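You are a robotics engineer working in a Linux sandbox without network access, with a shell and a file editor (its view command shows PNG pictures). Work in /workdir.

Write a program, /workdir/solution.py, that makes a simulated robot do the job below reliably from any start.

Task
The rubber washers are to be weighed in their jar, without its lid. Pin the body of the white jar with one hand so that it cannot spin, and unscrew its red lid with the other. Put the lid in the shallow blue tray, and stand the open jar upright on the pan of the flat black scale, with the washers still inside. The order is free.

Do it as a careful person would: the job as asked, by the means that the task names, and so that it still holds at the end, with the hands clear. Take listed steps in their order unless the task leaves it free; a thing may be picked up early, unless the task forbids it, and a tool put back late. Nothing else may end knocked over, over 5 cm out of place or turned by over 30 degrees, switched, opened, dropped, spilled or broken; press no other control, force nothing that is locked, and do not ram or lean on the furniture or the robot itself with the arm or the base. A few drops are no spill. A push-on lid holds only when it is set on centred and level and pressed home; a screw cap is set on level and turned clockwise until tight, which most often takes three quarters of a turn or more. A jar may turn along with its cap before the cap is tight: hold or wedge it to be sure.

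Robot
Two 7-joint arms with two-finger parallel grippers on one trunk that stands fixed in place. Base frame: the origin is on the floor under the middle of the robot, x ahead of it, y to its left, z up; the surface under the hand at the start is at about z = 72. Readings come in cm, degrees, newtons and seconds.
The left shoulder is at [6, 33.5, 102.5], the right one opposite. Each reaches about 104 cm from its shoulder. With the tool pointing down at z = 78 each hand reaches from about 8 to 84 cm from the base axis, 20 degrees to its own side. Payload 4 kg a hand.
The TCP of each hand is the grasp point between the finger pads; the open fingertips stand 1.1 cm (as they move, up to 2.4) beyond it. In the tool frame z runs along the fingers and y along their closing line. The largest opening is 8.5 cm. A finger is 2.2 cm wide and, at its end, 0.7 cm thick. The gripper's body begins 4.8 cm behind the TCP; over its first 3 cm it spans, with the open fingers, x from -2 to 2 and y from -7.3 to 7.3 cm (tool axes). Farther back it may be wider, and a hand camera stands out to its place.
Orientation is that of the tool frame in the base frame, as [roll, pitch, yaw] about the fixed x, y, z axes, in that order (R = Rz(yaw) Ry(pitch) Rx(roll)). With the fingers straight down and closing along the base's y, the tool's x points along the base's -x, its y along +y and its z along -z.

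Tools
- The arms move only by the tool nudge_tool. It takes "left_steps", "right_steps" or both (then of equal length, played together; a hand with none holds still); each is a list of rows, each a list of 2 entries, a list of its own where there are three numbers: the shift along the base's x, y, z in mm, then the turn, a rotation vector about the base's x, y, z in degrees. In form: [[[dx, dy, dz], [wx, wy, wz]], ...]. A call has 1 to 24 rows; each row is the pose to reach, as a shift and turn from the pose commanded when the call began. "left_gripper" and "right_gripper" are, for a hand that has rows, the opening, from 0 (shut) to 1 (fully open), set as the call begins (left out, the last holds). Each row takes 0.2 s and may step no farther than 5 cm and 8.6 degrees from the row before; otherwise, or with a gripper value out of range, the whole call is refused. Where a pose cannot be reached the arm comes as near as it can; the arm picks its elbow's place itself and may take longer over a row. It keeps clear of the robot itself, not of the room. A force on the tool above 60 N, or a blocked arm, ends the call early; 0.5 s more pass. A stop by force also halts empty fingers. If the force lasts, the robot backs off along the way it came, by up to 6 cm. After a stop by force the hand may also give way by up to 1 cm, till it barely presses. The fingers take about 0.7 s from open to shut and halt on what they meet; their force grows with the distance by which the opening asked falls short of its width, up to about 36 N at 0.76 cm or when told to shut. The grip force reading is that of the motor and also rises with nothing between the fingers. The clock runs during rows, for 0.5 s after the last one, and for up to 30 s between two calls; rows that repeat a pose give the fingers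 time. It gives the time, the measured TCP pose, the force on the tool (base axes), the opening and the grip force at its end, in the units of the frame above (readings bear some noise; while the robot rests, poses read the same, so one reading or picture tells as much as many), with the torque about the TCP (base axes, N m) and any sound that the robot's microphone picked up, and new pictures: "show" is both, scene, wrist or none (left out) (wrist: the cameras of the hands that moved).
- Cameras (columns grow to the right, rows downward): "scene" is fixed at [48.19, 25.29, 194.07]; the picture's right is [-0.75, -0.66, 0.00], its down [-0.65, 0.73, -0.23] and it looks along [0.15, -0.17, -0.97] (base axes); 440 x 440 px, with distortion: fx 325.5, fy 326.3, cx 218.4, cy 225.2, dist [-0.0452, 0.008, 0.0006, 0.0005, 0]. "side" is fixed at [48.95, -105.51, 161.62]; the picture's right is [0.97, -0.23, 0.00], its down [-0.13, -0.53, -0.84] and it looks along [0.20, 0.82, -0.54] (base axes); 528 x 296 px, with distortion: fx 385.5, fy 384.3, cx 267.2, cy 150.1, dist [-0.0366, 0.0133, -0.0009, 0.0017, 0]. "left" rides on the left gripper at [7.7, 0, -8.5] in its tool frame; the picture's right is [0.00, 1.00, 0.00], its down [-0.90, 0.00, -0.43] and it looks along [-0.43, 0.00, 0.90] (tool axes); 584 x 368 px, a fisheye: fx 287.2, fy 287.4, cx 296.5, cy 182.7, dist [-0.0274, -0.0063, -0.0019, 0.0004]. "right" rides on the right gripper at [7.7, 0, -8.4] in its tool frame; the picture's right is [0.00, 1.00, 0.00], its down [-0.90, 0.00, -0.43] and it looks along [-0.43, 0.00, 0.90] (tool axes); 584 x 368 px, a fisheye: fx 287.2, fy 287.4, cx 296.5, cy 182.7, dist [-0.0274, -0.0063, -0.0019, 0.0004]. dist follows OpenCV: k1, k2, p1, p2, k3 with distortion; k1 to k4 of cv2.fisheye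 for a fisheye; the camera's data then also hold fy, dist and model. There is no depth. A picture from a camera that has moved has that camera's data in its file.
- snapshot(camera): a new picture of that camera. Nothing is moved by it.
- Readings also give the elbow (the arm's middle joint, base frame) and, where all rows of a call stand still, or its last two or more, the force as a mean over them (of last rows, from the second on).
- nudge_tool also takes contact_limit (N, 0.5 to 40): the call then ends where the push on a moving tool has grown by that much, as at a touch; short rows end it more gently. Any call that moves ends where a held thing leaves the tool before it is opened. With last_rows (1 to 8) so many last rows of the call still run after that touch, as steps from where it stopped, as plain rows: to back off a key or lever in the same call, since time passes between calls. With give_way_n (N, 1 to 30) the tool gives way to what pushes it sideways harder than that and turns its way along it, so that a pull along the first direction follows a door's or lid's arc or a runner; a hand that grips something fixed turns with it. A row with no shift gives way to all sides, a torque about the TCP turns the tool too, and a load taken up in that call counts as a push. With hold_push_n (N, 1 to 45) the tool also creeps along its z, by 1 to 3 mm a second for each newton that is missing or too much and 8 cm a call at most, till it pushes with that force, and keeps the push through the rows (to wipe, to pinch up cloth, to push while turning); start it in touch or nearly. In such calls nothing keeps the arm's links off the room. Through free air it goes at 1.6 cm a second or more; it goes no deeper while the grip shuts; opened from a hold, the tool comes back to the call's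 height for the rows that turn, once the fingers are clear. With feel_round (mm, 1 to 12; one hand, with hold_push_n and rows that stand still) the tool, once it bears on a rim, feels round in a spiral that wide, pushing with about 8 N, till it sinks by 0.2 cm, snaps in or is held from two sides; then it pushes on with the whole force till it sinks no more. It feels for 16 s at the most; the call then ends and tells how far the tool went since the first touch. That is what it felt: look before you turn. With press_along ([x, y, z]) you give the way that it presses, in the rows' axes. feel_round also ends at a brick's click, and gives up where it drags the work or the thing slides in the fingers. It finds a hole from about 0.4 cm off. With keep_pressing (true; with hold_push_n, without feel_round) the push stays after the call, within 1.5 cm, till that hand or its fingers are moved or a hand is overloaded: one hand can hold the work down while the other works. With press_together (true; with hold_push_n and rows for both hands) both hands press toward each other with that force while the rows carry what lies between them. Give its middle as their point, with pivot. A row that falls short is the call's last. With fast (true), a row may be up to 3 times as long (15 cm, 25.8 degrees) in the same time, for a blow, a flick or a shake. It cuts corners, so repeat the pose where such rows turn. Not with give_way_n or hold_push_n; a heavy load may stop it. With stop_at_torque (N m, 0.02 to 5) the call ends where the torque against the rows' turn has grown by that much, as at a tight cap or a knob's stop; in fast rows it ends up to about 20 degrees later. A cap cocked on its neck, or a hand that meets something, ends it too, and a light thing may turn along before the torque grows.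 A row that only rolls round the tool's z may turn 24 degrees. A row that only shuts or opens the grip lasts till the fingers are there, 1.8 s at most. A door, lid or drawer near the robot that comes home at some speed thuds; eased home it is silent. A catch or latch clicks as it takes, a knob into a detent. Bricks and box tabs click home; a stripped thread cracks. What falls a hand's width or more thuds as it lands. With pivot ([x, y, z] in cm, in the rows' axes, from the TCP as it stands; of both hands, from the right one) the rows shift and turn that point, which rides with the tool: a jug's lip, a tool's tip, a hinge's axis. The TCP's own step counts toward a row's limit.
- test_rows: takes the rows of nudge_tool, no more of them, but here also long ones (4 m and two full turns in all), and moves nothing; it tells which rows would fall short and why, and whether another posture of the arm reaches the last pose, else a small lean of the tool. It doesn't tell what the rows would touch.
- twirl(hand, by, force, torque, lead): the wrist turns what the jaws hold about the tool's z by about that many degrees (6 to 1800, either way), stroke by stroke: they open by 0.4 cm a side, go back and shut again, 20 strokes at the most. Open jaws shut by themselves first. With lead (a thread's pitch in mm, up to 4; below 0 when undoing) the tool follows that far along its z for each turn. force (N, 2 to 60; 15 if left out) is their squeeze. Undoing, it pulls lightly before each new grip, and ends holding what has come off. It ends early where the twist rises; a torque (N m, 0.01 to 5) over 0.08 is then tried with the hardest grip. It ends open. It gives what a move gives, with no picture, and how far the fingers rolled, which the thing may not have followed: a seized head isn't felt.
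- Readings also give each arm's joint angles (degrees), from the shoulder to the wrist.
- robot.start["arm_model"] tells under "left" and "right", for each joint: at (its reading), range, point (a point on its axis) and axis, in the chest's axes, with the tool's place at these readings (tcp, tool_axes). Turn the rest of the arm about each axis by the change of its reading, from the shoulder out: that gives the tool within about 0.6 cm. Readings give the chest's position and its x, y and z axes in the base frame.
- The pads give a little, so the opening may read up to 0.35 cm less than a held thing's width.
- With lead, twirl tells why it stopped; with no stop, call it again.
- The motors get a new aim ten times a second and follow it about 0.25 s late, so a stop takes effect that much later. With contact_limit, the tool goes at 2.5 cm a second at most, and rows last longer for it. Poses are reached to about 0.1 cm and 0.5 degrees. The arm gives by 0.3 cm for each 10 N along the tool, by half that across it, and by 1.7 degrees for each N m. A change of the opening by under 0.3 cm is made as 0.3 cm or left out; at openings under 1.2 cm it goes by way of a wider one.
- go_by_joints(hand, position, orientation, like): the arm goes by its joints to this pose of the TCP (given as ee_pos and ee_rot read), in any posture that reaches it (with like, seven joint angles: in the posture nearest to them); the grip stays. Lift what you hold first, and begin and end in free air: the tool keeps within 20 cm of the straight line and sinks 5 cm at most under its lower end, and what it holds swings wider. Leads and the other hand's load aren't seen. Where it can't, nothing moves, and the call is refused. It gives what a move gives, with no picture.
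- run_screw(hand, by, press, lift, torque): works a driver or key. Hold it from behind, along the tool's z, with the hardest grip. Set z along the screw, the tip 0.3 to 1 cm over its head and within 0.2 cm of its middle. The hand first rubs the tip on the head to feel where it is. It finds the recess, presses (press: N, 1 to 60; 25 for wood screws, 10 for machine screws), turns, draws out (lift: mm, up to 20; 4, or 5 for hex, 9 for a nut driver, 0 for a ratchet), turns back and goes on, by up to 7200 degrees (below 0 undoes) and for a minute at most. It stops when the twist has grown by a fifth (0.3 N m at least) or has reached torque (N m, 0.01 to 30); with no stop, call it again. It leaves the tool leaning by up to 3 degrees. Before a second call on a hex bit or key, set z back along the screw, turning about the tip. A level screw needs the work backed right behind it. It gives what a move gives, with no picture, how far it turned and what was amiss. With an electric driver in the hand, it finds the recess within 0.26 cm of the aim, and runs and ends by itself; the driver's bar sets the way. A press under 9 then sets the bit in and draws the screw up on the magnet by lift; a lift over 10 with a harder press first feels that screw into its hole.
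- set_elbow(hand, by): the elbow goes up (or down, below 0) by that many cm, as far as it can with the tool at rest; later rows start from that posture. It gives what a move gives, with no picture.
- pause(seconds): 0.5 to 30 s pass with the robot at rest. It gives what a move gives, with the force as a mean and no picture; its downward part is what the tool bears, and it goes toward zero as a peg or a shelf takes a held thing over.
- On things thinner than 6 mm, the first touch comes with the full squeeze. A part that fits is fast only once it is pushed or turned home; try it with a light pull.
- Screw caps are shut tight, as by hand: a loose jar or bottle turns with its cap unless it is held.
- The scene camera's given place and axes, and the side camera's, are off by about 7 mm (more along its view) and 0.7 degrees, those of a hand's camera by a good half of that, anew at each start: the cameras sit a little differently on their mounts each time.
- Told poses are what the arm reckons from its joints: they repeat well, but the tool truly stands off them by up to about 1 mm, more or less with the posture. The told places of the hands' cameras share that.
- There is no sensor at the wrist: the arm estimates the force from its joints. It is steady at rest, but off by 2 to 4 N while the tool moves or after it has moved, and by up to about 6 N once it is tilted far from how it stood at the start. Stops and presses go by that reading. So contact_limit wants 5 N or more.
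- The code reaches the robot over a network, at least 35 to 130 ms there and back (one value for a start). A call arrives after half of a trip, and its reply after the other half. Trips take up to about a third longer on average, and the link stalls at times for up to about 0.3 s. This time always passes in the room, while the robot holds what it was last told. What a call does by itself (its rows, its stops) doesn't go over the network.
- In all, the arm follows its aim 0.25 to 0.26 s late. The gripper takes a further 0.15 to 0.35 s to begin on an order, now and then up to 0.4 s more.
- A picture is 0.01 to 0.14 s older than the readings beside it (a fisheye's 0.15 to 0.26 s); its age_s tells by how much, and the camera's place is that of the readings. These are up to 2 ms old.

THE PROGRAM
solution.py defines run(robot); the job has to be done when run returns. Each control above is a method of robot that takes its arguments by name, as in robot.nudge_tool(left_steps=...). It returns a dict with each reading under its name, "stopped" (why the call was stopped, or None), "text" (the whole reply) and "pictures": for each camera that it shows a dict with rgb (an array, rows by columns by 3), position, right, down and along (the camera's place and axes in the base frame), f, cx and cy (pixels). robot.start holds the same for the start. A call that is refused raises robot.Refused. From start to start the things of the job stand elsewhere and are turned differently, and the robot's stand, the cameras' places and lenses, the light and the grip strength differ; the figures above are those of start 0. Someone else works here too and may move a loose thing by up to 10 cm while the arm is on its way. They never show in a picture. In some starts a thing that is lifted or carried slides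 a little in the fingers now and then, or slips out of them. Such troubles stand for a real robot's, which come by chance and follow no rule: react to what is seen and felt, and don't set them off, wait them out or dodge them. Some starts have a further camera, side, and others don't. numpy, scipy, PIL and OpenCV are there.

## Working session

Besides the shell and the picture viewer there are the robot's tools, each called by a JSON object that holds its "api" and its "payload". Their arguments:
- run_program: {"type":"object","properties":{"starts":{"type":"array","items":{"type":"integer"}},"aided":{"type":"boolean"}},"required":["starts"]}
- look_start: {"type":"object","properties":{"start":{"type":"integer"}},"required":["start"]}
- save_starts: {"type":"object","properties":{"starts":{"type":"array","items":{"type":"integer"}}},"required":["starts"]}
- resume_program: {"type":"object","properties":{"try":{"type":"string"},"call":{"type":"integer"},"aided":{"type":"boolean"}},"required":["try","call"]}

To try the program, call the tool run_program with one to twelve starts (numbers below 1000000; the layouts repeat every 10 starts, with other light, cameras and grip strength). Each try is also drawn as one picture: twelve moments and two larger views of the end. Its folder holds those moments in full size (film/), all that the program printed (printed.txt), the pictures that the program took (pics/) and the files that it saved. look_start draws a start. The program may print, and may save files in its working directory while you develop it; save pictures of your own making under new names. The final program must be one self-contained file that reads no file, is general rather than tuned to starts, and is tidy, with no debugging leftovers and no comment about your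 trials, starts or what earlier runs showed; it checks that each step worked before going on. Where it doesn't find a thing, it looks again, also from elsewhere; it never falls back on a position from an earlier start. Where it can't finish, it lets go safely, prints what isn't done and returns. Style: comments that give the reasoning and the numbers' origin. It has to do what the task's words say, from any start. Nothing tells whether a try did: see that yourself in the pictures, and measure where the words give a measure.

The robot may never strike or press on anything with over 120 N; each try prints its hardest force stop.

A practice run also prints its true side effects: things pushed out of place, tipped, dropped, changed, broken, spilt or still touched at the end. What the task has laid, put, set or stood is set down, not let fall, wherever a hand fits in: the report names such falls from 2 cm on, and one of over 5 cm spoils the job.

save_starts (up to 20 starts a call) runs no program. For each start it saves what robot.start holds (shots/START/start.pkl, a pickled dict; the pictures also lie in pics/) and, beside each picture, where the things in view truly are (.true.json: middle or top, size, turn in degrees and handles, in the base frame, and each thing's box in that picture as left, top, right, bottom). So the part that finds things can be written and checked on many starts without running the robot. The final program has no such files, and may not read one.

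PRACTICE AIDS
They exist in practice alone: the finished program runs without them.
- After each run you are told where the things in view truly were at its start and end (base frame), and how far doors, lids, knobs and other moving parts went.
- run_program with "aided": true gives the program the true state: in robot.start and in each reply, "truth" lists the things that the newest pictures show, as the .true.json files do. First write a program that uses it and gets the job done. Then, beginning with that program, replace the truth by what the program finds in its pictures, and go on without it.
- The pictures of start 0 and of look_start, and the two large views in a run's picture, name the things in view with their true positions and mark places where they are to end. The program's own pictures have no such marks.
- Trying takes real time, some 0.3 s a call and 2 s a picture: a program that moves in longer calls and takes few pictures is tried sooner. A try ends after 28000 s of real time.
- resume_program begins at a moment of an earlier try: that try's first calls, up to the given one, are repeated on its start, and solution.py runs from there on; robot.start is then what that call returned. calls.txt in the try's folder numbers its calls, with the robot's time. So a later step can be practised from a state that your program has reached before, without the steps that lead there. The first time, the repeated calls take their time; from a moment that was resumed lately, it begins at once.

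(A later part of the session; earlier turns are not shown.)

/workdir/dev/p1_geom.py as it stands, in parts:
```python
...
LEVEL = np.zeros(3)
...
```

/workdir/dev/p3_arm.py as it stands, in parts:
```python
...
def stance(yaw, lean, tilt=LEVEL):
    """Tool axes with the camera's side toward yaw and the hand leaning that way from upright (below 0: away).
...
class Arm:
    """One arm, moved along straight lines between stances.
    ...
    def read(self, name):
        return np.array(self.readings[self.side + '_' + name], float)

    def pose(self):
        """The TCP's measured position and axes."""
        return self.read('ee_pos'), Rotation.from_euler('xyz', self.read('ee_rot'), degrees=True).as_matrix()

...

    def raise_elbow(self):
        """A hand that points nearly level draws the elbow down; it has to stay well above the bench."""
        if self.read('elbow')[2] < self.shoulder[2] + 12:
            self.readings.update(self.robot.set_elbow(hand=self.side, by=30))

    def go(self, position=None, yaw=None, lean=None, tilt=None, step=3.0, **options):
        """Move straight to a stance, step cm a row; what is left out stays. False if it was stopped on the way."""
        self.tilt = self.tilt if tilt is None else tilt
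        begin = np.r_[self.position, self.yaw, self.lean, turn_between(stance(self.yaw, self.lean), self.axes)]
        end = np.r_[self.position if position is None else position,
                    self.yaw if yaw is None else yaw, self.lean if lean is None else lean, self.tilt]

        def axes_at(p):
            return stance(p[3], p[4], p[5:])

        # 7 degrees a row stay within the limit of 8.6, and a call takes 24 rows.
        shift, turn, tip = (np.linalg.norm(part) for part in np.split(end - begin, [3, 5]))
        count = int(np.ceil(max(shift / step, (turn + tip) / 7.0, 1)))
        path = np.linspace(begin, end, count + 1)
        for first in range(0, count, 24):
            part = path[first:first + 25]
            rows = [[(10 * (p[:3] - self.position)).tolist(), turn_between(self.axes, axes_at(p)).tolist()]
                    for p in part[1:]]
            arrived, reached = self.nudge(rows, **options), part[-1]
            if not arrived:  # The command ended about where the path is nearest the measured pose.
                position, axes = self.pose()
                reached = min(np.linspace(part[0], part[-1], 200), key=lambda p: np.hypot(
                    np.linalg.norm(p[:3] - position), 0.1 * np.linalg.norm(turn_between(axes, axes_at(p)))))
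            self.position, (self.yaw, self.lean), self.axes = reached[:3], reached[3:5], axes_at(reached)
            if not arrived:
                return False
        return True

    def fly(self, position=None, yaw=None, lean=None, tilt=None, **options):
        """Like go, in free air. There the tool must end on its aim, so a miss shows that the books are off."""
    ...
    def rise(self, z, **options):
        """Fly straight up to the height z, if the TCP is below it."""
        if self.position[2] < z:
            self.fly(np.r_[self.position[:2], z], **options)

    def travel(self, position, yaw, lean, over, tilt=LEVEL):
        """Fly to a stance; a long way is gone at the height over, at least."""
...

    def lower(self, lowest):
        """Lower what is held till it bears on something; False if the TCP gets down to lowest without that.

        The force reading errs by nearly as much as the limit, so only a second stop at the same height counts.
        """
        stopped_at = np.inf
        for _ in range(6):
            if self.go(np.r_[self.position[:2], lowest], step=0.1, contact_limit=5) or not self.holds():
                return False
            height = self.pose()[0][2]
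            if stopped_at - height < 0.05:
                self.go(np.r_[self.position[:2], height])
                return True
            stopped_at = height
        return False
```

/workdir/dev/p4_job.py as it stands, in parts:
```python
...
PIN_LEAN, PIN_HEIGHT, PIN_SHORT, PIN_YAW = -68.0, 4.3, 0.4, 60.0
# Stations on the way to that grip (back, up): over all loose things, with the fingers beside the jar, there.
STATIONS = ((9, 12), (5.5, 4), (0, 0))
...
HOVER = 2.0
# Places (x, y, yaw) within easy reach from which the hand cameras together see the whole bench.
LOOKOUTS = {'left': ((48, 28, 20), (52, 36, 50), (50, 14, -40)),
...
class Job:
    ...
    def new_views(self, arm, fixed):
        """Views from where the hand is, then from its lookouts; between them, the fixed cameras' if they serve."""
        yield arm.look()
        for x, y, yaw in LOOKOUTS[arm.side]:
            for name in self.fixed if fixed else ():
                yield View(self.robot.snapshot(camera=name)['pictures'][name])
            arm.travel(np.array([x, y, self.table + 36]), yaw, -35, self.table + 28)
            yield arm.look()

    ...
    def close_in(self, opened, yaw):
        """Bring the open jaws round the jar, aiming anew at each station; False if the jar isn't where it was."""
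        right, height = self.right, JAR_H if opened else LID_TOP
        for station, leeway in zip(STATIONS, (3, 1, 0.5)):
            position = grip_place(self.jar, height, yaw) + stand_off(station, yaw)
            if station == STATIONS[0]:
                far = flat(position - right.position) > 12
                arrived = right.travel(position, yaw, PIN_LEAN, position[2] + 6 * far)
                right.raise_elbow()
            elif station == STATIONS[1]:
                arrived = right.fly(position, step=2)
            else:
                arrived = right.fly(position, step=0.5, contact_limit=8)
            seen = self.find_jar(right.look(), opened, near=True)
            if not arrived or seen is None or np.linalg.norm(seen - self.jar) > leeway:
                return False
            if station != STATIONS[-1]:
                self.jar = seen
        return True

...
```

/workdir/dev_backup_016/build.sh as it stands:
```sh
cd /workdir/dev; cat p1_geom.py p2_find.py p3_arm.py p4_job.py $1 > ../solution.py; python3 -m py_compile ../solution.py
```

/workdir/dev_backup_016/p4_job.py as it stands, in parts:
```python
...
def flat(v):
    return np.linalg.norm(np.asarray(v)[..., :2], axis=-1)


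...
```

```bash
cd /workdir; grep -v "TRUE" runs/018_start43/trace.txt | grep -E "^[0-9]+ [0-9.]+ r|#" | cut -c1-220 | head -70
```

```text
  # mount left [0.36, 0.01, -0.49] 0.96
  # mount right [0.32, 0.17, 0.1] 0.92
  # lid [68.85, -5.06, 80.3] 0.62 0.67
  # scale [83.47, -36.26, 83.8, 179.87] 0.88
  # tray [76.74, 24.12, 75.5, 174.65] 0.77 1.00
  # mount left [0.36, 0.03, -0.48] 1.00
  # tray [77.15, 24.61, 75.5, 174.96] 0.87 0.99
  # room 8.75
  # grip yaw 60.00
5 15.4 r 18 [48.86, -23.79, 106.12] [-179.9, 0.1, 60.0] F [-0.5, 0.6, 0.2] w 8.51 0 q [-12, 22, -36, 81, 13, 81, 36] 
6 17.9 r 10 [64.12, -13.2, 94.29] [-179.6, -67.9, 59.7] F [1.2, 2.2, -1.1] w 8.51 0 q [-46, 71, -72, 106, -9, 5, 86] 
7 18.9 r 2 [64.15, -13.21, 88.32] [-179.6, -68.1, 59.6] F [0.9, 2.3, -0.1] w 8.51 0 q [-45, 79, -70, 106, -4, 2, 90] 
8 23.8 r 0 [64.12, -13.17, 88.31] [-179.7, -68.0, 59.7] F [1.9, 1.3, -1.1] w 8.51 0 q [-22, 54, -22, 107, -98, 45, 161] 
  # mount right [0.32, 0.16, 0.1] 1.00
  # lid [69.02, -5.03, 80.38] 0.98 0.97
11 27.4 r 5 [66.15, -10.14, 80.35] [-179.6, -68.1, 59.6] F [2.0, -0.1, -0.8] w 8.51 0 q [-16, 65, -21, 101, -105, 45, 170] 
  # lid [69.03, -4.99, 80.37] 0.98 0.99
14 31.9 r 14 [68.83, -5.3, 76.33] [-179.7, -68.0, 59.7] F [1.4, 1.7, 0.2] w 8.51 0 q [-11, 72, -22, 94, -109, 43, 172] 
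  # lid [69.0, -5.03, 80.34] 0.98 0.96
17 34.7 r 1 [68.83, -5.37, 76.4] [-179.7, -68.0, 59.7] F [1.5, 1.6, 0.4] w 7.81 40 q [-11, 72, -22, 94, -109, 43, 172] 
  # work place [55.03, -0.99, 80.37]
18 36.0 r 3 [68.78, -5.36, 77.56] [-179.7, -68.0, 59.7] F [2.0, 2.6, -1.8] w 7.81 40 q [-11, 70, -22, 94, -109, 42, 171] 
19 38.5 r 10 [54.83, -1.34, 77.59] [180.0, -67.9, 59.9] F [1.7, 1.4, -1.4] w 7.81 39 q [22, 65, 14, 121, -134, 81, 175] 
20 41.4 r 24 [54.88, -1.32, 76.86] [-179.9, -67.9, 59.9] F [1.8, 2.0, 0.9] w 7.81 40 q [32, 70, 27, 121, -137, 91, 166] STOP touch
21 42.8 r 17 [54.87, -1.34, 76.85] [-179.9, -67.9, 59.9] F [2.2, 1.2, 1.9] w 7.81 40 q [32, 70, 27, 121, -137, 91, 166] STOP touch
22 43.6 r 1 [54.87, -1.34, 76.85] [-179.9, -67.8, 59.9] F [2.2, 1.2, 2.0] w 7.81 39 q [32, 70, 27, 121, -137, 91, 166] 
  # pinned [55.07, -0.99, 80.8] [0.0, -0.0, 1.0] 0.96
  # work place [49.07, -12.99, 80.8]
25 46.0 r 3 [54.78, -1.32, 78.04] [-179.9, -67.9, 59.8] F [1.6, 1.5, -1.2] w 7.81 40 q [32, 68, 28, 122, -136, 90, 165] 
26 48.3 r 9 [48.8, -13.32, 78.05] [-179.9, -67.9, 59.8] F [0.6, 2.1, -0.7] w 7.81 39 q [23, 77, 43, 133, -122, 115, 175] 
27 52.2 r 24 [48.88, -13.29, 76.76] [180.0, -68.0, 59.9] F [1.3, 1.5, 1.2] w 7.81 39 q [23, 80, 42, 132, -124, 116, 176] STOP touch
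28 53.6 r 12 [48.87, -13.32, 76.73] [-179.9, -68.5, 59.9] F [1.6, 2.0, 2.4] w 7.81 39 q [23, 80, 42, 132, -124, 116, 176] STOP touch
29 54.4 r 1 [48.87, -13.31, 76.76] [-179.5, -68.1, 59.4] F [2.4, 2.0, 0.8] w 7.81 39 q [23, 80, 42, 132, -124, 116, 176] 
  # pinned [49.09, -12.97, 80.55] [0.03, 0.04, 1.0] 0.96
  # regrip
32 56.7 r 1 [48.86, -13.32, 76.74] [179.4, -67.9, 60.5] F [1.9, 2.4, -0.1] w 8.51 0 q [23, 80, 42, 132, -124, 116, 176] 
33 57.9 r 10 [48.52, -14.21, 77.59] [-179.0, -67.7, 59.0] F [1.4, 3.2, -0.8] w 8.51 0 q [23, 79, 44, 133, -121, 118, 175] 
34 58.8 r 3 [47.72, -15.83, 82.07] [-178.4, -67.2, 58.3] F [1.4, 2.5, -0.8] w 8.51 0 q [22, 73, 51, 136, -113, 118, 175] 
  # resync 9.15 1.03
  # lid [48.91, -13.31, 80.4] 0.97 0.99
  # grip yaw 65.00
37 61.1 r 3 [47.72, -15.84, 88.42] [-179.8, -67.9, 59.8] F [1.7, 1.6, -1.0] w 8.51 0 q [18, 57, 47, 139, -105, 106, 174] 
38 62.1 r 24 [47.88, -15.83, 88.38] [-179.2, -66.3, 51.0] F [0.4, 2.2, -0.3] w 8.51 0 q [16, 52, 40, 145, -114, 98, 175] 
39 62.9 r 24 [47.94, -15.89, 88.39] [-179.3, -66.3, 51.2] F [0.7, 3.0, 0.0] w 8.51 0 q [16, 52, 40, 145, -114, 98, 175] 
40 63.6 r 4 [48.0, -15.87, 88.37] [-179.3, -66.3, 50.6] F [0.2, 2.2, -0.2] w 8.51 0 q [16, 52, 38, 145, -115, 97, 175] 
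  # resync 0.28 67.59
41 66.2 r 20 [46.82, -18.46, 88.48] [175.7, -66.9, 61.2] F [1.8, 1.9, -0.6] w 8.51 0 q [20, 63, 60, 142, -103, 118, 176] 
  # resync 3.86 8.02
  # lid [48.73, -13.58, 80.53] 0.97 0.83
44 68.1 r 1 [46.82, -18.46, 88.48] [175.6, -66.9, 61.2] F [1.7, 1.9, -0.5] w 8.51 0 q [20, 63, 60, 142, -103, 118, 176] 
45 69.4 r 10 [46.28, -19.96, 89.85] [177.6, -66.8, 61.9] F [1.4, 2.4, -0.8] w 8.51 0 q [18, 61, 62, 140, -96, 118, 175] 
46 70.7 r 3 [44.84, -23.12, 97.81] [177.6, -66.8, 61.9] F [1.6, 3.0, -0.9] w 8.51 0 q [10, 37, 57, 137, -83, 100, 166] 
  # resync 4.76 5.53
  # lid [48.93, -13.2, 80.36] 0.98 0.78
  # grip yaw 65.00
49 77.3 r 4 [44.94, -21.65, 88.32] [-179.8, -68.2, 64.7] F [1.2, 2.2, -0.7] w 8.51 0 q [-66, 66, -55, 132, -72, 20, 168] 
  # lid [48.89, -13.18, 80.43] 0.98 0.96
52 80.2 r 5 [46.41, -18.51, 80.39] [-179.7, -68.1, 65.0] F [2.4, 2.8, 0.5] w 8.51 0 q [-66, 92, -64, 129, -60, -3, 169] 
  # lid [48.88, -13.17, 80.42] 0.98 0.99
55 84.8 r 14 [48.68, -13.48, 76.37] [-179.7, -68.0, 64.7] F [1.2, 1.7, -0.4] w 8.51 0 q [-59, 103, -66, 125, -35, -12, 148] 
  # lid [48.87, -13.2, 80.4] 0.98 0.99
58 87.6 r 1 [48.68, -13.51, 76.41] [-179.8, -68.0, 64.7] F [1.2, 1.6, -0.2] w 7.92 40 q [-59, 103, -66, 125, -35, -12, 148] 
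  # work place [48.88, -13.17, 80.42]
59 88.8 r 3 [48.68, -13.57, 77.58] [-179.8, -68.0, 64.8] F [1.4, 2.5, -2.7] w 7.92 40 q [-59, 101, -67, 126, -35, -12, 146] 
60 89.6 r 1 [48.64, -13.53, 77.63] [-179.6, -68.0, 59.8] F [0.9, 1.4, -1.2] w 7.92 40 q [-60, 108, -70, 130, -31, -23, 144] 
61 93.3 r 24 [48.62, -13.49, 76.38] [-179.7, -68.0, 60.0] F [2.1, 2.4, -0.2] w 7.92 39 q [-61, 109, -69, 129, -30, -22, 145] STOP touch
62 94.9 r 12 [48.62, -13.49, 76.38] [-179.7, -68.0, 60.0] F [2.1, 2.3, 0.0] w 7.92 40 q [-61, 109, -69, 129, -30, -22, 145] STOP touch
63 95.7 r 1 [48.62, -13.49, 76.38] [-179.7, -68.0, 59.9] F [2.2, 2.4, -0.4] w 7.92 40 q [-61, 109, -69, 129, -30, -22, 145] 
  # pinned [48.82, -13.15, 80.37] [0.0, -0.0, 1.0] 0.99
  # lid [48.87, -13.21, 80.4] 0.98 0.99
```

```bash
cd /workdir/dev; cat > e4.py <<'EOF'


def note(*a): pass
def run(robot):
    readings = dict(robot.start)
    r = Arm(robot, 'right', readings)
    LIKE = [-15, 50, -20, 117, 60, -47, 0]
    def show(tag):
        print(tag, readings['time_s'], np.round(r.read('ee_pos'), 1), np.round(r.read('ee_rot')), 'elbow', np.round(r.read('elbow')), np.round(r.read('joint angles')), readings.get('stopped'))
    def swing(p, yaw, lean):
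        axes = stance(yaw, lean)
        try:
            rep = robot.go_by_joints(hand='right', position=list(map(float, p)), orientation=Rotation.from_matrix(axes).as_euler('xyz', degrees=True).tolist(), like=LIKE)
        except robot.Refused as e:
            print('REFUSED', e); return
        readings.update(rep)
        print('   ', rep['text'][:200].replace('\n', ' | ') if not hasattr(r, 'said') else ''); r.said = 1
        r.position, r.axes, r.yaw, r.lean = np.array(p, float), axes, yaw, lean
        show('swing')
    for (x, y, yaw), look in zip(((65, -13, 60), (41, -15, 60), (72, -36, 0), (55, 10, 45), (50, -30, 95), (55, -45, -20)), ((48, -22, 25), (52, -30, -15), (45, -25, 55)) * 2):
        swing([x, y, 106], yaw, -68)
        print('  fly', r.fly(np.array([x, y, 96.0 if x > 70 else 88.0]))); show('low')
        r.travel(np.array([look[0], look[1], 108.0]), look[2], -35, 100); show('lookout')
EOF
cat p1_geom.py p2_find.py p3_arm.py e4.py > ../solution.py; python3 -m py_compile ../solution.py
```

```text
(no output)
```

{"api": "run_program", "payload": {"starts": [13], "aided": true}}

```text
start 13: the program ran to its end; ended at 95 s after 25 calls; force stops 0; side effects: none; picture: runs/019_start13/film.png
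truly, at the start (base frame, cm): washer jar middle [69.0, -5.0, 76.0], turned -70.0 degrees; washer jar lid middle [69.0, -5.0, 79.5], turned -70.0 degrees; stock tray middle [77.5, 24.5, 73.7], turned 175.0 degrees; kitchen scale pan top [85.8, -36.0, 83.8], turned -90.0 degrees; brass tap middle [54.3, -25.2, 73.4], turned -91.0 degrees; brass tap handle middle [58.4, -25.1, 73.0], turned to 0.0 degrees (shut 0.0, open 90.0); kitchen scale tare button middle [75.4, -41.5, 83.9], slid to -0.0 (shut 0.0, open 0.2); ball valve middle [78.0, 18.2, 74.1], turned -94.0 degrees; kitchen scale middle [84.0, -36.0, 82.9], turned -90.0 degrees; black-lever tap middle [77.7, 30.9, 73.6], turned -122.0 degrees; black-lever tap handle middle [80.4, 27.1, 73.2], turned to 0.0 degrees (shut 0.0, open 90.0)
truly, at the end (base frame, cm): washer jar middle [69.0, -5.0, 76.0], turned -70.0 degrees; washer jar lid middle [69.0, -5.0, 79.5], turned -70.0 degrees; stock tray middle [77.5, 24.5, 73.7], turned 175.0 degrees; kitchen scale pan top [85.8, -36.0, 83.8], turned -90.0 degrees; brass tap middle [54.3, -25.2, 73.4], turned -91.0 degrees; brass tap handle middle [58.4, -25.1, 73.0], turned to 0.0 degrees (shut 0.0, open 90.0); kitchen scale tare button middle [75.4, -41.5, 83.9], slid to -0.0 (shut 0.0, open 0.2); ball valve middle [78.0, 18.2, 74.1], turned -94.0 degrees; black-lever tap middle [77.7, 30.9, 73.6], turned -122.0 degrees
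truly, parts that move: brass tap handle turns from 0 (shut) to 90 (open) degrees: 0 at the start, 0 to 0 on the way, 0 at the end; kitchen scale tare button slides from 0 (shut) to 2 (open) mm: -0 at the start, -0 to -0 on the way, -0 at the end; black-lever tap handle turns from 0 (shut) to 90 (open) degrees: 0 at the start, 0 to 0 on the way, 0 at the end; ball valve handle turns from 0 (shut) to 90 (open) degrees: 0 at the start, 0 to 0 on the way, 0 at the end; round-knob tap handle turns from 0 (shut) to 90 (open) degrees: 0 at the start, 0 to 0 on the way, 0 at the end; tee-handled tap handle turns from 0 (shut) to 90 (open) degrees: 0 at the start, 0 to 0 on the way, 0 at the end
    time_s: 11.6 | left_ee_pos: [49.9, 21.5, 105.83] | left_ee_rot: [180.0, 0.0, 180.0] | left_wrist_force: [-0.1, -0.2, -0.6] | left_torque: [0.0, -0.01, -0.02] | left_grip_width: 8.51 | left_grip_force: 0.0 | left_jo
swing 11.6 [ 65. -13. 106.] [-180.  -68.   60.] elbow [ 27. -37. 139.] [ -9.  31.  -3. 101.  93. -57. -54.] None
  fly True
low 13.6 [ 65. -13.  88.] [-180.  -68.   60.] elbow [ 38. -39. 129.] [ -9.  52.  -4. 106.  78. -58. -23.] None
lookout 17.9 [ 48. -22. 108.] [-180.  -35.   25.] elbow [  3. -34. 144.] [   7.   -4.   -0.  115.  162.  -37. -151.] None
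    
swing 24.5 [ 41. -15. 106.] [-179.  -68.   60.] elbow [ 10. -39. 144.] [-54.  10. -39. 140.  93. -58. -36.] None
  fly False
low 27.7 [ 41.1 -15.1  99.1] [180. -68.  60.] elbow [ 17. -64. 129.] [-68.  52. -78. 145.  49. -16.  21.] None
lookout 31.5 [ 52.1 -30.  107.9] [-180.  -35.  -15.] elbow [  6. -30. 144.] [-122.   -3. -131.  109.   18.   38.  -35.] None
    
swing 38.9 [ 72. -36. 106.] [-180.  -68.    0.] elbow [ 23. -31. 141.] [  8.  23.  17. 116.  21. -28. -22.] None
  fly True
low 40.3 [ 72. -36.  96.] [-180.  -68.    0.] elbow [ 31. -30. 136.] [  8.  37.  18. 121.  14. -46. -17.] None
lookout 44.6 [ 45.  -25.1 107.9] [180. -35.  55.] elbow [  6. -34. 145.] [ -5.  -0.   8. 111. 143. -60. -96.] None
    
swing 52.1 [ 55.  10. 106.] [179. -68.  46.] elbow [ 20. -24. 141.] [ 34.  23.  -6. 116.  10. -27.  -5.] None
  fly True
low 53.9 [55. 10. 88.] [179. -68.  46.] elbow [ 32. -15. 130.] [ 36.  48.  -3. 122.   7. -58.   1.] None
lookout 58.9 [ 48.  -22.1 108. ] [180. -35.  25.] elbow [  6. -45. 143.] [ -82.   18. -107.  114.   23.   37.   -9.] None
    
swing 66.8 [ 50. -30. 106.] [-180.  -68.   94.] elbow [ 30. -45. 135.] [ -26.   40.    4.   84.  126. -105.  -44.] None
  fly True
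low 68.6 [ 50.  -30.   87.9] [180. -68.  95.] elbow [ 37. -49. 125.] [-26.  57.   5.  89. 127. -92. -26.] None
lookout 76.3 [ 52. -30. 108.] [-180.  -35.  -15.] elbow [  8.  -8. 137.] [  87.   35.  114.  112.  134.  -52. -156.] None
    
swing 85.2 [ 55.  -45.1 106. ] [180. -68. -20.] elbow [ 12. -32. 144.] [ 19.   8.  28. 141. -16. -36.   5.] None
  fly False
low 90.9 [ 55.2 -45.   98. ] [180. -68. -20.] elbow [ 27. -64. 122.] [-54.  63. -85. 145. -40. -95.  61.] None
lookout 94.8 [ 44.9 -25.  108. ] [180. -35.  56.] elbow [ 23. -66. 122.] [ -61.   63. -126.  109. -124.  -76.  171.] None
```

```bash
cd /workdir/dev; cp -r /workdir/dev/p[1-4]*.py /workdir/dev_backup_016/ 2>/dev/null; mkdir -p /workdir/dev_backup_018; cp p[1-4]*.py /workdir/dev_backup_018/; python3 - <<'EOF'
p='p3_arm.py'; s=open(p).read()
old=s[s.index("    def raise_elbow(self):"):s.index("    def go(self, position=None")]
s=s.replace(old,"")
s=s.replace('''    def lower(self, lowest):''','''    def swing(self, position, yaw, lean, posture):
        """Rise, then go by the joints to a stance high in the air, in the posture nearest to the given angles."""
        self.rise(position[2])
        if self.pose()[0][2] < position[2] - 2:  # The hand dips and strays on that way, so it must begin high too.
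            return
        axes = stance(yaw, lean)
        angles = Rotation.from_matrix(axes).as_euler('xyz', degrees=True)
        try:
            self.readings.update(self.robot.go_by_joints(
                hand=self.side, position=position.tolist(), orientation=angles.tolist(), like=list(posture)))
        except self.robot.Refused:  # Nothing has moved, and rows still reach the stance, in a poorer posture.
            note('swing refused')
            return
        self.position, self.axes = self.pose() if self.readings['stopped'] else (position, axes)
        self.yaw, self.lean, self.tilt = yaw, lean, LEVEL

    def lower(self, lowest):''')
open(p,'w').write(s)
p='p4_job.py'; s=open(p).read()
s=s.replace('''# Stations on the way''','''# Joint angles for that grip in the middle of the bench: the elbow up, and no joint near its limit. Rows alone
# would get there with the elbow low or the wrist flipped over, which puts some joint 90 degrees or more off.
PIN_POSTURE, POSTURE_LEEWAY = (-15, 50, -20, 117, 60, -47, 0), 80
# Stations on the way''')
s=s.replace('''                far = flat(position - right.position) > 12
                arrived = right.travel(position, yaw, PIN_LEAN, position[2] + 6 * far)
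                right.raise_elbow()
''','''                if np.abs(right.read('joint angles') - PIN_POSTURE).max() > POSTURE_LEEWAY:
                    right.swing(np.r_[position[:2], self.table + HIGH], yaw, PIN_LEAN, PIN_POSTURE)
                far = flat(position - right.position) > 12
                arrived = right.travel(position, yaw, PIN_LEAN, position[2] + 6 * far)
''')
s=s.replace('''# Places (x, y, yaw) within easy reach''','''# This high above the table, a hand clears the jar on the pan however it is turned.
HIGH = 36.0
# Places (x, y, yaw) within easy reach''')
s=s.replace("arm.travel(np.array([x, y, self.table + 36]), yaw, -35, self.table + 28)","arm.travel(np.array([x, y, self.table + HIGH]), yaw, -35, self.table + 28)")
open(p,'w').write(s)
EOF
cat p8_hooks.py hook.py; sh build.sh p9_debug.py
```

```text
def hooks(job, plan):
    left, right = job.left, job.right
    def once(name, before):
        old = getattr(job, name); state = []
        def new(*a, **k):
            if not state and before(*a, **k) is not False: state.append(1)
            return old(*a, **k)
        setattr(job, name, new)
    for kind, arg in plan:
        say('  # HOOK', kind, arg)
        if kind == 'rim':
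            def f(arg=arg):
                P = job.floor.points; d = np.abs(in_tray(job.tray, P) - arg) * 20 + flat(P - left.position)
                left.fly(np.r_[P[peak(-d)][:2], 79.8], step=2); left.grip(1)
            once('lay_lid', f)
        if kind == 'taps':
            def f(arg=arg):
                P = job.floor.points; d = 50 * (job.room > 0) + 50 * (in_tray(job.tray, P) < arg) + flat(P - left.position)
                left.fly(np.r_[P[peak(-d)][:2], 79.8], step=2); left.grip(1)
            once('lay_lid', f)
        if kind == 'mouth':
            old = job.lid_gives; st = []
            def g(lift, arg=arg, old=old, st=st, **k):
                r = old(lift, **k)
                if lift > 1 and r and not st:
                    st.append(1); left.go(left.position + (arg * heading(60) if np.ndim(arg) == 0 else arg[0] * heading(arg[1])), step=1); left.grip(1)
                return r
            job.lid_gives = g
        if kind == 'jar':
            def f(arg=arg):
                places, yaw = job.beside_scale(); share, z = arg; p0, y0 = right.position, right.yaw
                right.fly(np.r_[p0[:2], 80.8], step=1.5)
                q = p0 + min(share, 1) * (places[0] - p0)
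                right.fly(np.r_[q[:2], 80.8], y0 + min(share, 1) * (yaw - y0), step=1.5)
                if z > 80.9: right.fly(np.r_[q[:2], z], step=1.5)
                if share > 1:
                    q = q + (share - 1) * (pan_of(job.scale) - q); right.fly(np.r_[q[:2], z], step=1.5)
                d = pan_of(job.scale) - right.position if share >= 1 else places[0] - p0; d[2] = 0
                right.go(right.position + 4.5 * unit(d), step=1.5, right_gripper=1)
            once('carry_to_scale', f)
        if kind == 'stalejar':
            def f(*a, arg=arg, **k): job.jar = job.jar + np.r_[arg, 0]
            once('grip_jar', f)
        if kind == 'staletray':
            def f(arg=arg):
                job.tray = job.tray + np.r_[arg, 0, 0]; job.floor.points = job.floor.points + np.r_[arg, 0]; job.floor.low = job.floor.low + arg
            once('lay_lid', f)
        if kind == 'stalescale':
            old = job.carry_to_scale; st = []
            def g(arg=arg, old=old, st=st):
                r = old()
                if not st: st.append(1); job.scale = job.scale + np.r_[arg, 0, 0]
                return r
            job.carry_to_scale = g
_do = Job.do
def do(self):
    hooks(self, HOOKS.get(tuple(self.robot.start['left_ee_pos']), [])); _do(self)
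Job.do = do
import sys,os
from common import load
H=eval(sys.argv[1]); open('p8_set.py','w').write('HOOKS='+repr({tuple(load(k)['left_ee_pos']):v for k,v in H.items()})+'\n')
os.system('sh build.sh "p9_debug.py p8_hooks.py p8_set.py"')
```

{"api": "run_program", "payload": {"starts": [12,13,23,14], "aided": true}}

```text
start 12: the program ran to its end; ended at 204 s after 135 calls; force stops 0; side effects: none; picture: runs/020_start12/film.png
truly, at the start (base frame, cm): washer jar middle [64.0, -5.0, 76.0], turned -70.0 degrees; washer jar lid middle [64.0, -5.0, 79.5], turned -70.0 degrees; stock tray middle [55.5, 22.8, 73.7], turned 170.0 degrees; kitchen scale pan top [80.8, -36.0, 83.8], turned -90.0 degrees; ball valve middle [55.4, 16.5, 74.1], turned -99.0 degrees; ball valve handle middle [58.4, 16.0, 73.3], turned to 0.0 degrees (shut 0.0, open 90.0); black-lever tap handle middle [58.6, 25.2, 73.2], turned to 0.0 degrees (shut 0.0, open 90.0); round-knob tap middle [64.9, 14.7, 73.7], turned -108.0 degrees; black-lever tap middle [56.2, 29.1, 73.6], turned -127.0 degrees; round-knob tap handle middle [69.1, 13.5, 73.7], turned to 0.0 degrees (shut 0.0, open 90.0); tee-handled tap middle [67.3, 27.3, 73.8], turned -135.0 degrees; brass tap middle [49.3, -25.2, 73.4], turned -91.0 degrees; tee-handled tap handle middle [70.3, 24.5, 73.5], turned to 0.0 degrees (shut 0.0, open 90.0); brass tap handle middle [53.4, -25.1, 73.0], turned to 0.0 degrees (shut 0.0, open 90.0); kitchen scale tare button middle [70.4, -41.5, 83.9], slid to -0.0 (shut 0.0, open 0.2)
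truly, at the end (base frame, cm): washer jar middle [80.5, -35.6, 87.8], turned -130.0 degrees; washer jar lid middle [45.8, 20.4, 73.1], turned -140.0 degrees; stock tray middle [55.5, 22.8, 73.7], turned 170.0 degrees; kitchen scale pan top [80.8, -36.0, 83.8], turned -90.0 degrees; brass tap handle middle [53.4, -25.1, 73.0], turned to 0.0 degrees (shut 0.0, open 90.0); brass tap middle [49.3, -25.2, 73.4], turned -91.0 degrees; kitchen scale tare button middle [70.4, -41.5, 83.9], slid to -0.0 (shut 0.0, open 0.2); kitchen scale middle [79.0, -36.0, 82.9], turned -90.0 degrees; rubber washer middle [79.3, -37.0, 84.3], turned -130.0 degrees; wooden footstool middle [80.8, -36.5, 77.0], turned -55.0 degrees; white cement pack middle [88.8, -15.5, 75.0]; ball valve middle [55.4, 16.5, 74.1], turned -99.0 degrees; black-lever tap middle [56.2, 29.1, 73.6], turned -127.0 degrees; black-lever tap handle middle [58.6, 25.2, 73.2], turned to 0.0 degrees (shut 0.0, open 90.0); round-knob tap handle middle [69.1, 13.5, 73.7], turned to 0.0 degrees (shut 0.0, open 90.0); ball valve handle middle [58.4, 16.0, 73.3], turned to -0.0 degrees (shut 0.0, open 90.0)
truly, parts that move: ball valve handle turns from 0 (shut) to 90 (open) degrees: 0 at the start, 0 to 0 on the way, -0 at the end; black-lever tap handle turns from 0 (shut) to 90 (open) degrees: 0 at the start, 0 to 0 on the way, 0 at the end; round-knob tap handle turns from 0 (shut) to 90 (open) degrees: 0 at the start, 0 to 0 on the way, 0 at the end; tee-handled tap handle turns from 0 (shut) to 90 (open) degrees: 0 at the start, 0 to 0 on the way, 0 at the end; brass tap handle turns from 0 (shut) to 90 (open) degrees: 0 at the start, 0 to 0 on the way, 0 at the end; kitchen scale tare button slides from 0 (shut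) to 2 (open) mm: -0 at the start, -0 to -0 on the way, -0 at the end
The lid lies in the tray, and the open jar stands on the scale.

start 13: the program ran to its end; ended at 213 s after 132 calls; force stops 0; side effects: none; picture: runs/020_start13/film.png
truly, at the start (base frame, cm): washer jar middle [69.0, -5.0, 76.0], turned -70.0 degrees; washer jar lid middle [69.0, -5.0, 79.5], turned -70.0 degrees; stock tray middle [77.5, 24.5, 73.7], turned 175.0 degrees; kitchen scale pan top [85.8, -36.0, 83.8], turned -90.0 degrees; brass tap middle [54.3, -25.2, 73.4], turned -91.0 degrees; brass tap handle middle [58.4, -25.1, 73.0], turned to 0.0 degrees (shut 0.0, open 90.0); kitchen scale tare button middle [75.4, -41.5, 83.9], slid to -0.0 (shut 0.0, open 0.2); ball valve middle [78.0, 18.2, 74.1], turned -94.0 degrees; kitchen scale middle [84.0, -36.0, 82.9], turned -90.0 degrees; black-lever tap middle [77.7, 30.9, 73.6], turned -122.0 degrees; black-lever tap handle middle [80.4, 27.1, 73.2], turned to 0.0 degrees (shut 0.0, open 90.0)
truly, at the end (base frame, cm): washer jar middle [86.0, -36.0, 87.8], turned -131.0 degrees; washer jar lid middle [68.0, 21.1, 73.1], turned -146.0 degrees; stock tray middle [77.5, 24.5, 73.7], turned 175.0 degrees; kitchen scale pan top [85.8, -36.0, 83.8], turned -90.0 degrees; brass tap handle middle [58.4, -25.1, 73.0], turned to 0.0 degrees (shut 0.0, open 90.0); brass tap middle [54.3, -25.2, 73.4], turned -91.0 degrees; kitchen scale tare button middle [75.4, -41.5, 83.9], slid to -0.0 (shut 0.0, open 0.2); kitchen scale middle [84.0, -36.0, 82.9], turned -90.0 degrees; rubber washer middle [84.8, -37.4, 84.3], turned -131.0 degrees; rubber washer middle [87.4, -37.1, 84.3], turned -131.0 degrees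; wooden footstool middle [85.8, -36.5, 77.0], turned -55.0 degrees; white cement pack middle [93.8, -15.5, 75.0]; ball valve middle [78.0, 18.2, 74.1], turned -94.0 degrees; black-lever tap middle [77.7, 30.9, 73.6], turned -122.0 degrees; black-lever tap handle middle [80.4, 27.1, 73.2], turned to 0.0 degrees (shut 0.0, open 90.0); ball valve handle middle [81.0, 18.0, 73.3], turned to -0.0 degrees (shut 0.0, open 90.0)
truly, parts that move: brass tap handle turns from 0 (shut) to 90 (open) degrees: 0 at the start, 0 to 0 on the way, 0 at the end; kitchen scale tare button slides from 0 (shut) to 2 (open) mm: -0 at the start, -0 to -0 on the way, -0 at the end; black-lever tap handle turns from 0 (shut) to 90 (open) degrees: 0 at the start, 0 to 0 on the way, 0 at the end; ball valve handle turns from 0 (shut) to 90 (open) degrees: 0 at the start, 0 to 0 on the way, -0 at the end; round-knob tap handle turns from 0 (shut) to 90 (open) degrees: 0 at the start, 0 to 0 on the way, 0 at the end; tee-handled tap handle turns from 0 (shut) to 90 (open) degrees: 0 at the start, 0 to 0 on the way, 0 at the end
The lid lies in the tray, and the open jar stands on the scale.

start 23: the program ran to its end; ended at 196 s after 118 calls; force stops 0; side effects: none; picture: runs/020_start23/film.png
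truly, at the start (base frame, cm): washer jar middle [69.0, -5.0, 76.0], turned -70.0 degrees; washer jar lid middle [69.0, -5.0, 79.5], turned -70.0 degrees; stock tray middle [77.5, 24.5, 73.7], turned 175.0 degrees; kitchen scale pan top [85.8, -36.0, 83.8], turned -90.0 degrees; brass tap middle [54.3, -25.2, 73.4], turned -91.0 degrees; brass tap handle middle [58.4, -25.1, 73.0], turned to 0.0 degrees (shut 0.0, open 90.0); kitchen scale tare button middle [75.4, -41.5, 83.9], slid to -0.0 (shut 0.0, open 0.2); kitchen scale middle [84.0, -36.0, 82.9], turned -90.0 degrees
truly, at the end (base frame, cm): washer jar middle [86.0, -36.0, 87.8], turned -132.0 degrees; washer jar lid middle [67.9, 21.1, 73.1], turned -139.0 degrees; stock tray middle [77.5, 24.5, 73.7], turned 175.0 degrees; kitchen scale pan top [85.8, -36.0, 83.8], turned -90.0 degrees; brass tap handle middle [58.4, -25.1, 73.0], turned to 0.0 degrees (shut 0.0, open 90.0); brass tap middle [54.3, -25.2, 73.4], turned -91.0 degrees; rubber washer middle [84.5, -34.9, 84.3], turned -132.0 degrees; kitchen scale tare button middle [75.4, -41.5, 83.9], slid to -0.0 (shut 0.0, open 0.2); kitchen scale middle [84.0, -36.0, 82.9], turned -90.0 degrees; rubber washer middle [87.1, -34.6, 84.3], turned -132.0 degrees; rubber washer middle [84.8, -37.4, 84.3], turned -132.0 degrees; rubber washer middle [87.3, -37.2, 84.3], turned -132.0 degrees; wooden footstool middle [85.8, -36.5, 77.0], turned -55.0 degrees; white cement pack middle [93.8, -15.5, 75.0]; ball valve middle [78.0, 18.2, 74.1], turned -94.0 degrees; black-lever tap middle [77.7, 30.9, 73.6], turned -122.0 degrees
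truly, parts that move: brass tap handle turns from 0 (shut) to 90 (open) degrees: 0 at the start, 0 to 0 on the way, 0 at the end; kitchen scale tare button slides from 0 (shut) to 2 (open) mm: -0 at the start, -0 to -0 on the way, -0 at the end; black-lever tap handle turns from 0 (shut) to 90 (open) degrees: 0 at the start, 0 to 0 on the way, 0 at the end; ball valve handle turns from 0 (shut) to 90 (open) degrees: 0 at the start, 0 to 0 on the way, -0 at the end; round-knob tap handle turns from 0 (shut) to 90 (open) degrees: 0 at the start, 0 to 0 on the way, 0 at the end; tee-handled tap handle turns from 0 (shut) to 90 (open) degrees: 0 at the start, 0 to 0 on the way, 0 at the end
The lid lies in the tray, and the open jar stands on the scale.

start 14: the program ran to its end; ended at 186 s after 117 calls; force stops 0; side effects: none; picture: runs/020_start14/film.png
truly, at the start (base frame, cm): washer jar middle [64.0, 0.0, 76.0], turned -70.0 degrees; washer jar lid middle [64.0, 0.0, 79.5], turned -70.0 degrees; stock tray middle [69.7, 30.4, 73.7], turned -92.0 degrees; kitchen scale pan top [80.8, -31.0, 83.8], turned -90.0 degrees; brass tap middle [49.3, -20.2, 73.4], turned -91.0 degrees; brass tap handle middle [53.4, -20.1, 73.0], turned to 0.0 degrees (shut 0.0, open 90.0); black-lever tap middle [63.3, 30.1, 73.6], turned -28.0 degrees; kitchen scale tare button middle [70.4, -36.5, 83.9], slid to -0.0 (shut 0.0, open 0.2)
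truly, at the end (base frame, cm): washer jar middle [80.9, -31.1, 87.8], turned -126.0 degrees; washer jar lid middle [73.9, 20.9, 73.1], turned -87.0 degrees; stock tray middle [69.7, 30.4, 73.7], turned -92.0 degrees; kitchen scale pan top [80.8, -31.0, 83.8], turned -90.0 degrees; brass tap handle middle [53.4, -20.1, 73.0], turned to 0.0 degrees (shut 0.0, open 90.0); brass tap middle [49.3, -20.2, 73.4], turned -91.0 degrees; kitchen scale tare button middle [70.4, -36.5, 83.9], slid to -0.0 (shut 0.0, open 0.2); kitchen scale middle [79.0, -31.0, 82.9], turned -90.0 degrees; rubber washer middle [79.9, -32.5, 84.3], turned -126.0 degrees; wooden footstool middle [80.8, -31.5, 77.0], turned -55.0 degrees; black-lever tap middle [63.3, 30.1, 73.6], turned -28.0 degrees; white cement pack middle [88.8, -10.5, 75.0]; black-lever tap handle middle [66.9, 33.1, 73.2], turned to 0.0 degrees (shut 0.0, open 90.0); tee-handled tap middle [63.5, 41.4, 73.8], turned -37.0 degrees; tee-handled tap handle middle [65.8, 44.8, 73.5], turned to 0.0 degrees (shut 0.0, open 90.0); ball valve middle [76.0, 31.3, 74.1], turned -1.0 degrees
truly, parts that move: brass tap handle turns from 0 (shut) to 90 (open) degrees: 0 at the start, 0 to 0 on the way, 0 at the end; kitchen scale tare button slides from 0 (shut) to 2 (open) mm: -0 at the start, -0 to -0 on the way, -0 at the end; black-lever tap handle turns from 0 (shut) to 90 (open) degrees: 0 at the start, 0 to 0 on the way, 0 at the end; tee-handled tap handle turns from 0 (shut) to 90 (open) degrees: 0 at the start, 0 to 0 on the way, 0 at the end; ball valve handle turns from 0 (shut) to 90 (open) degrees: 0 at the start, 0 to 0 on the way, -0 at the end; round-knob tap handle turns from 0 (shut) to 90 (open) degrees: 0 at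 the start, 0 to 0 on the way, 0 at the end
The lid lies in the tray, and the open jar stands on the scale.
```

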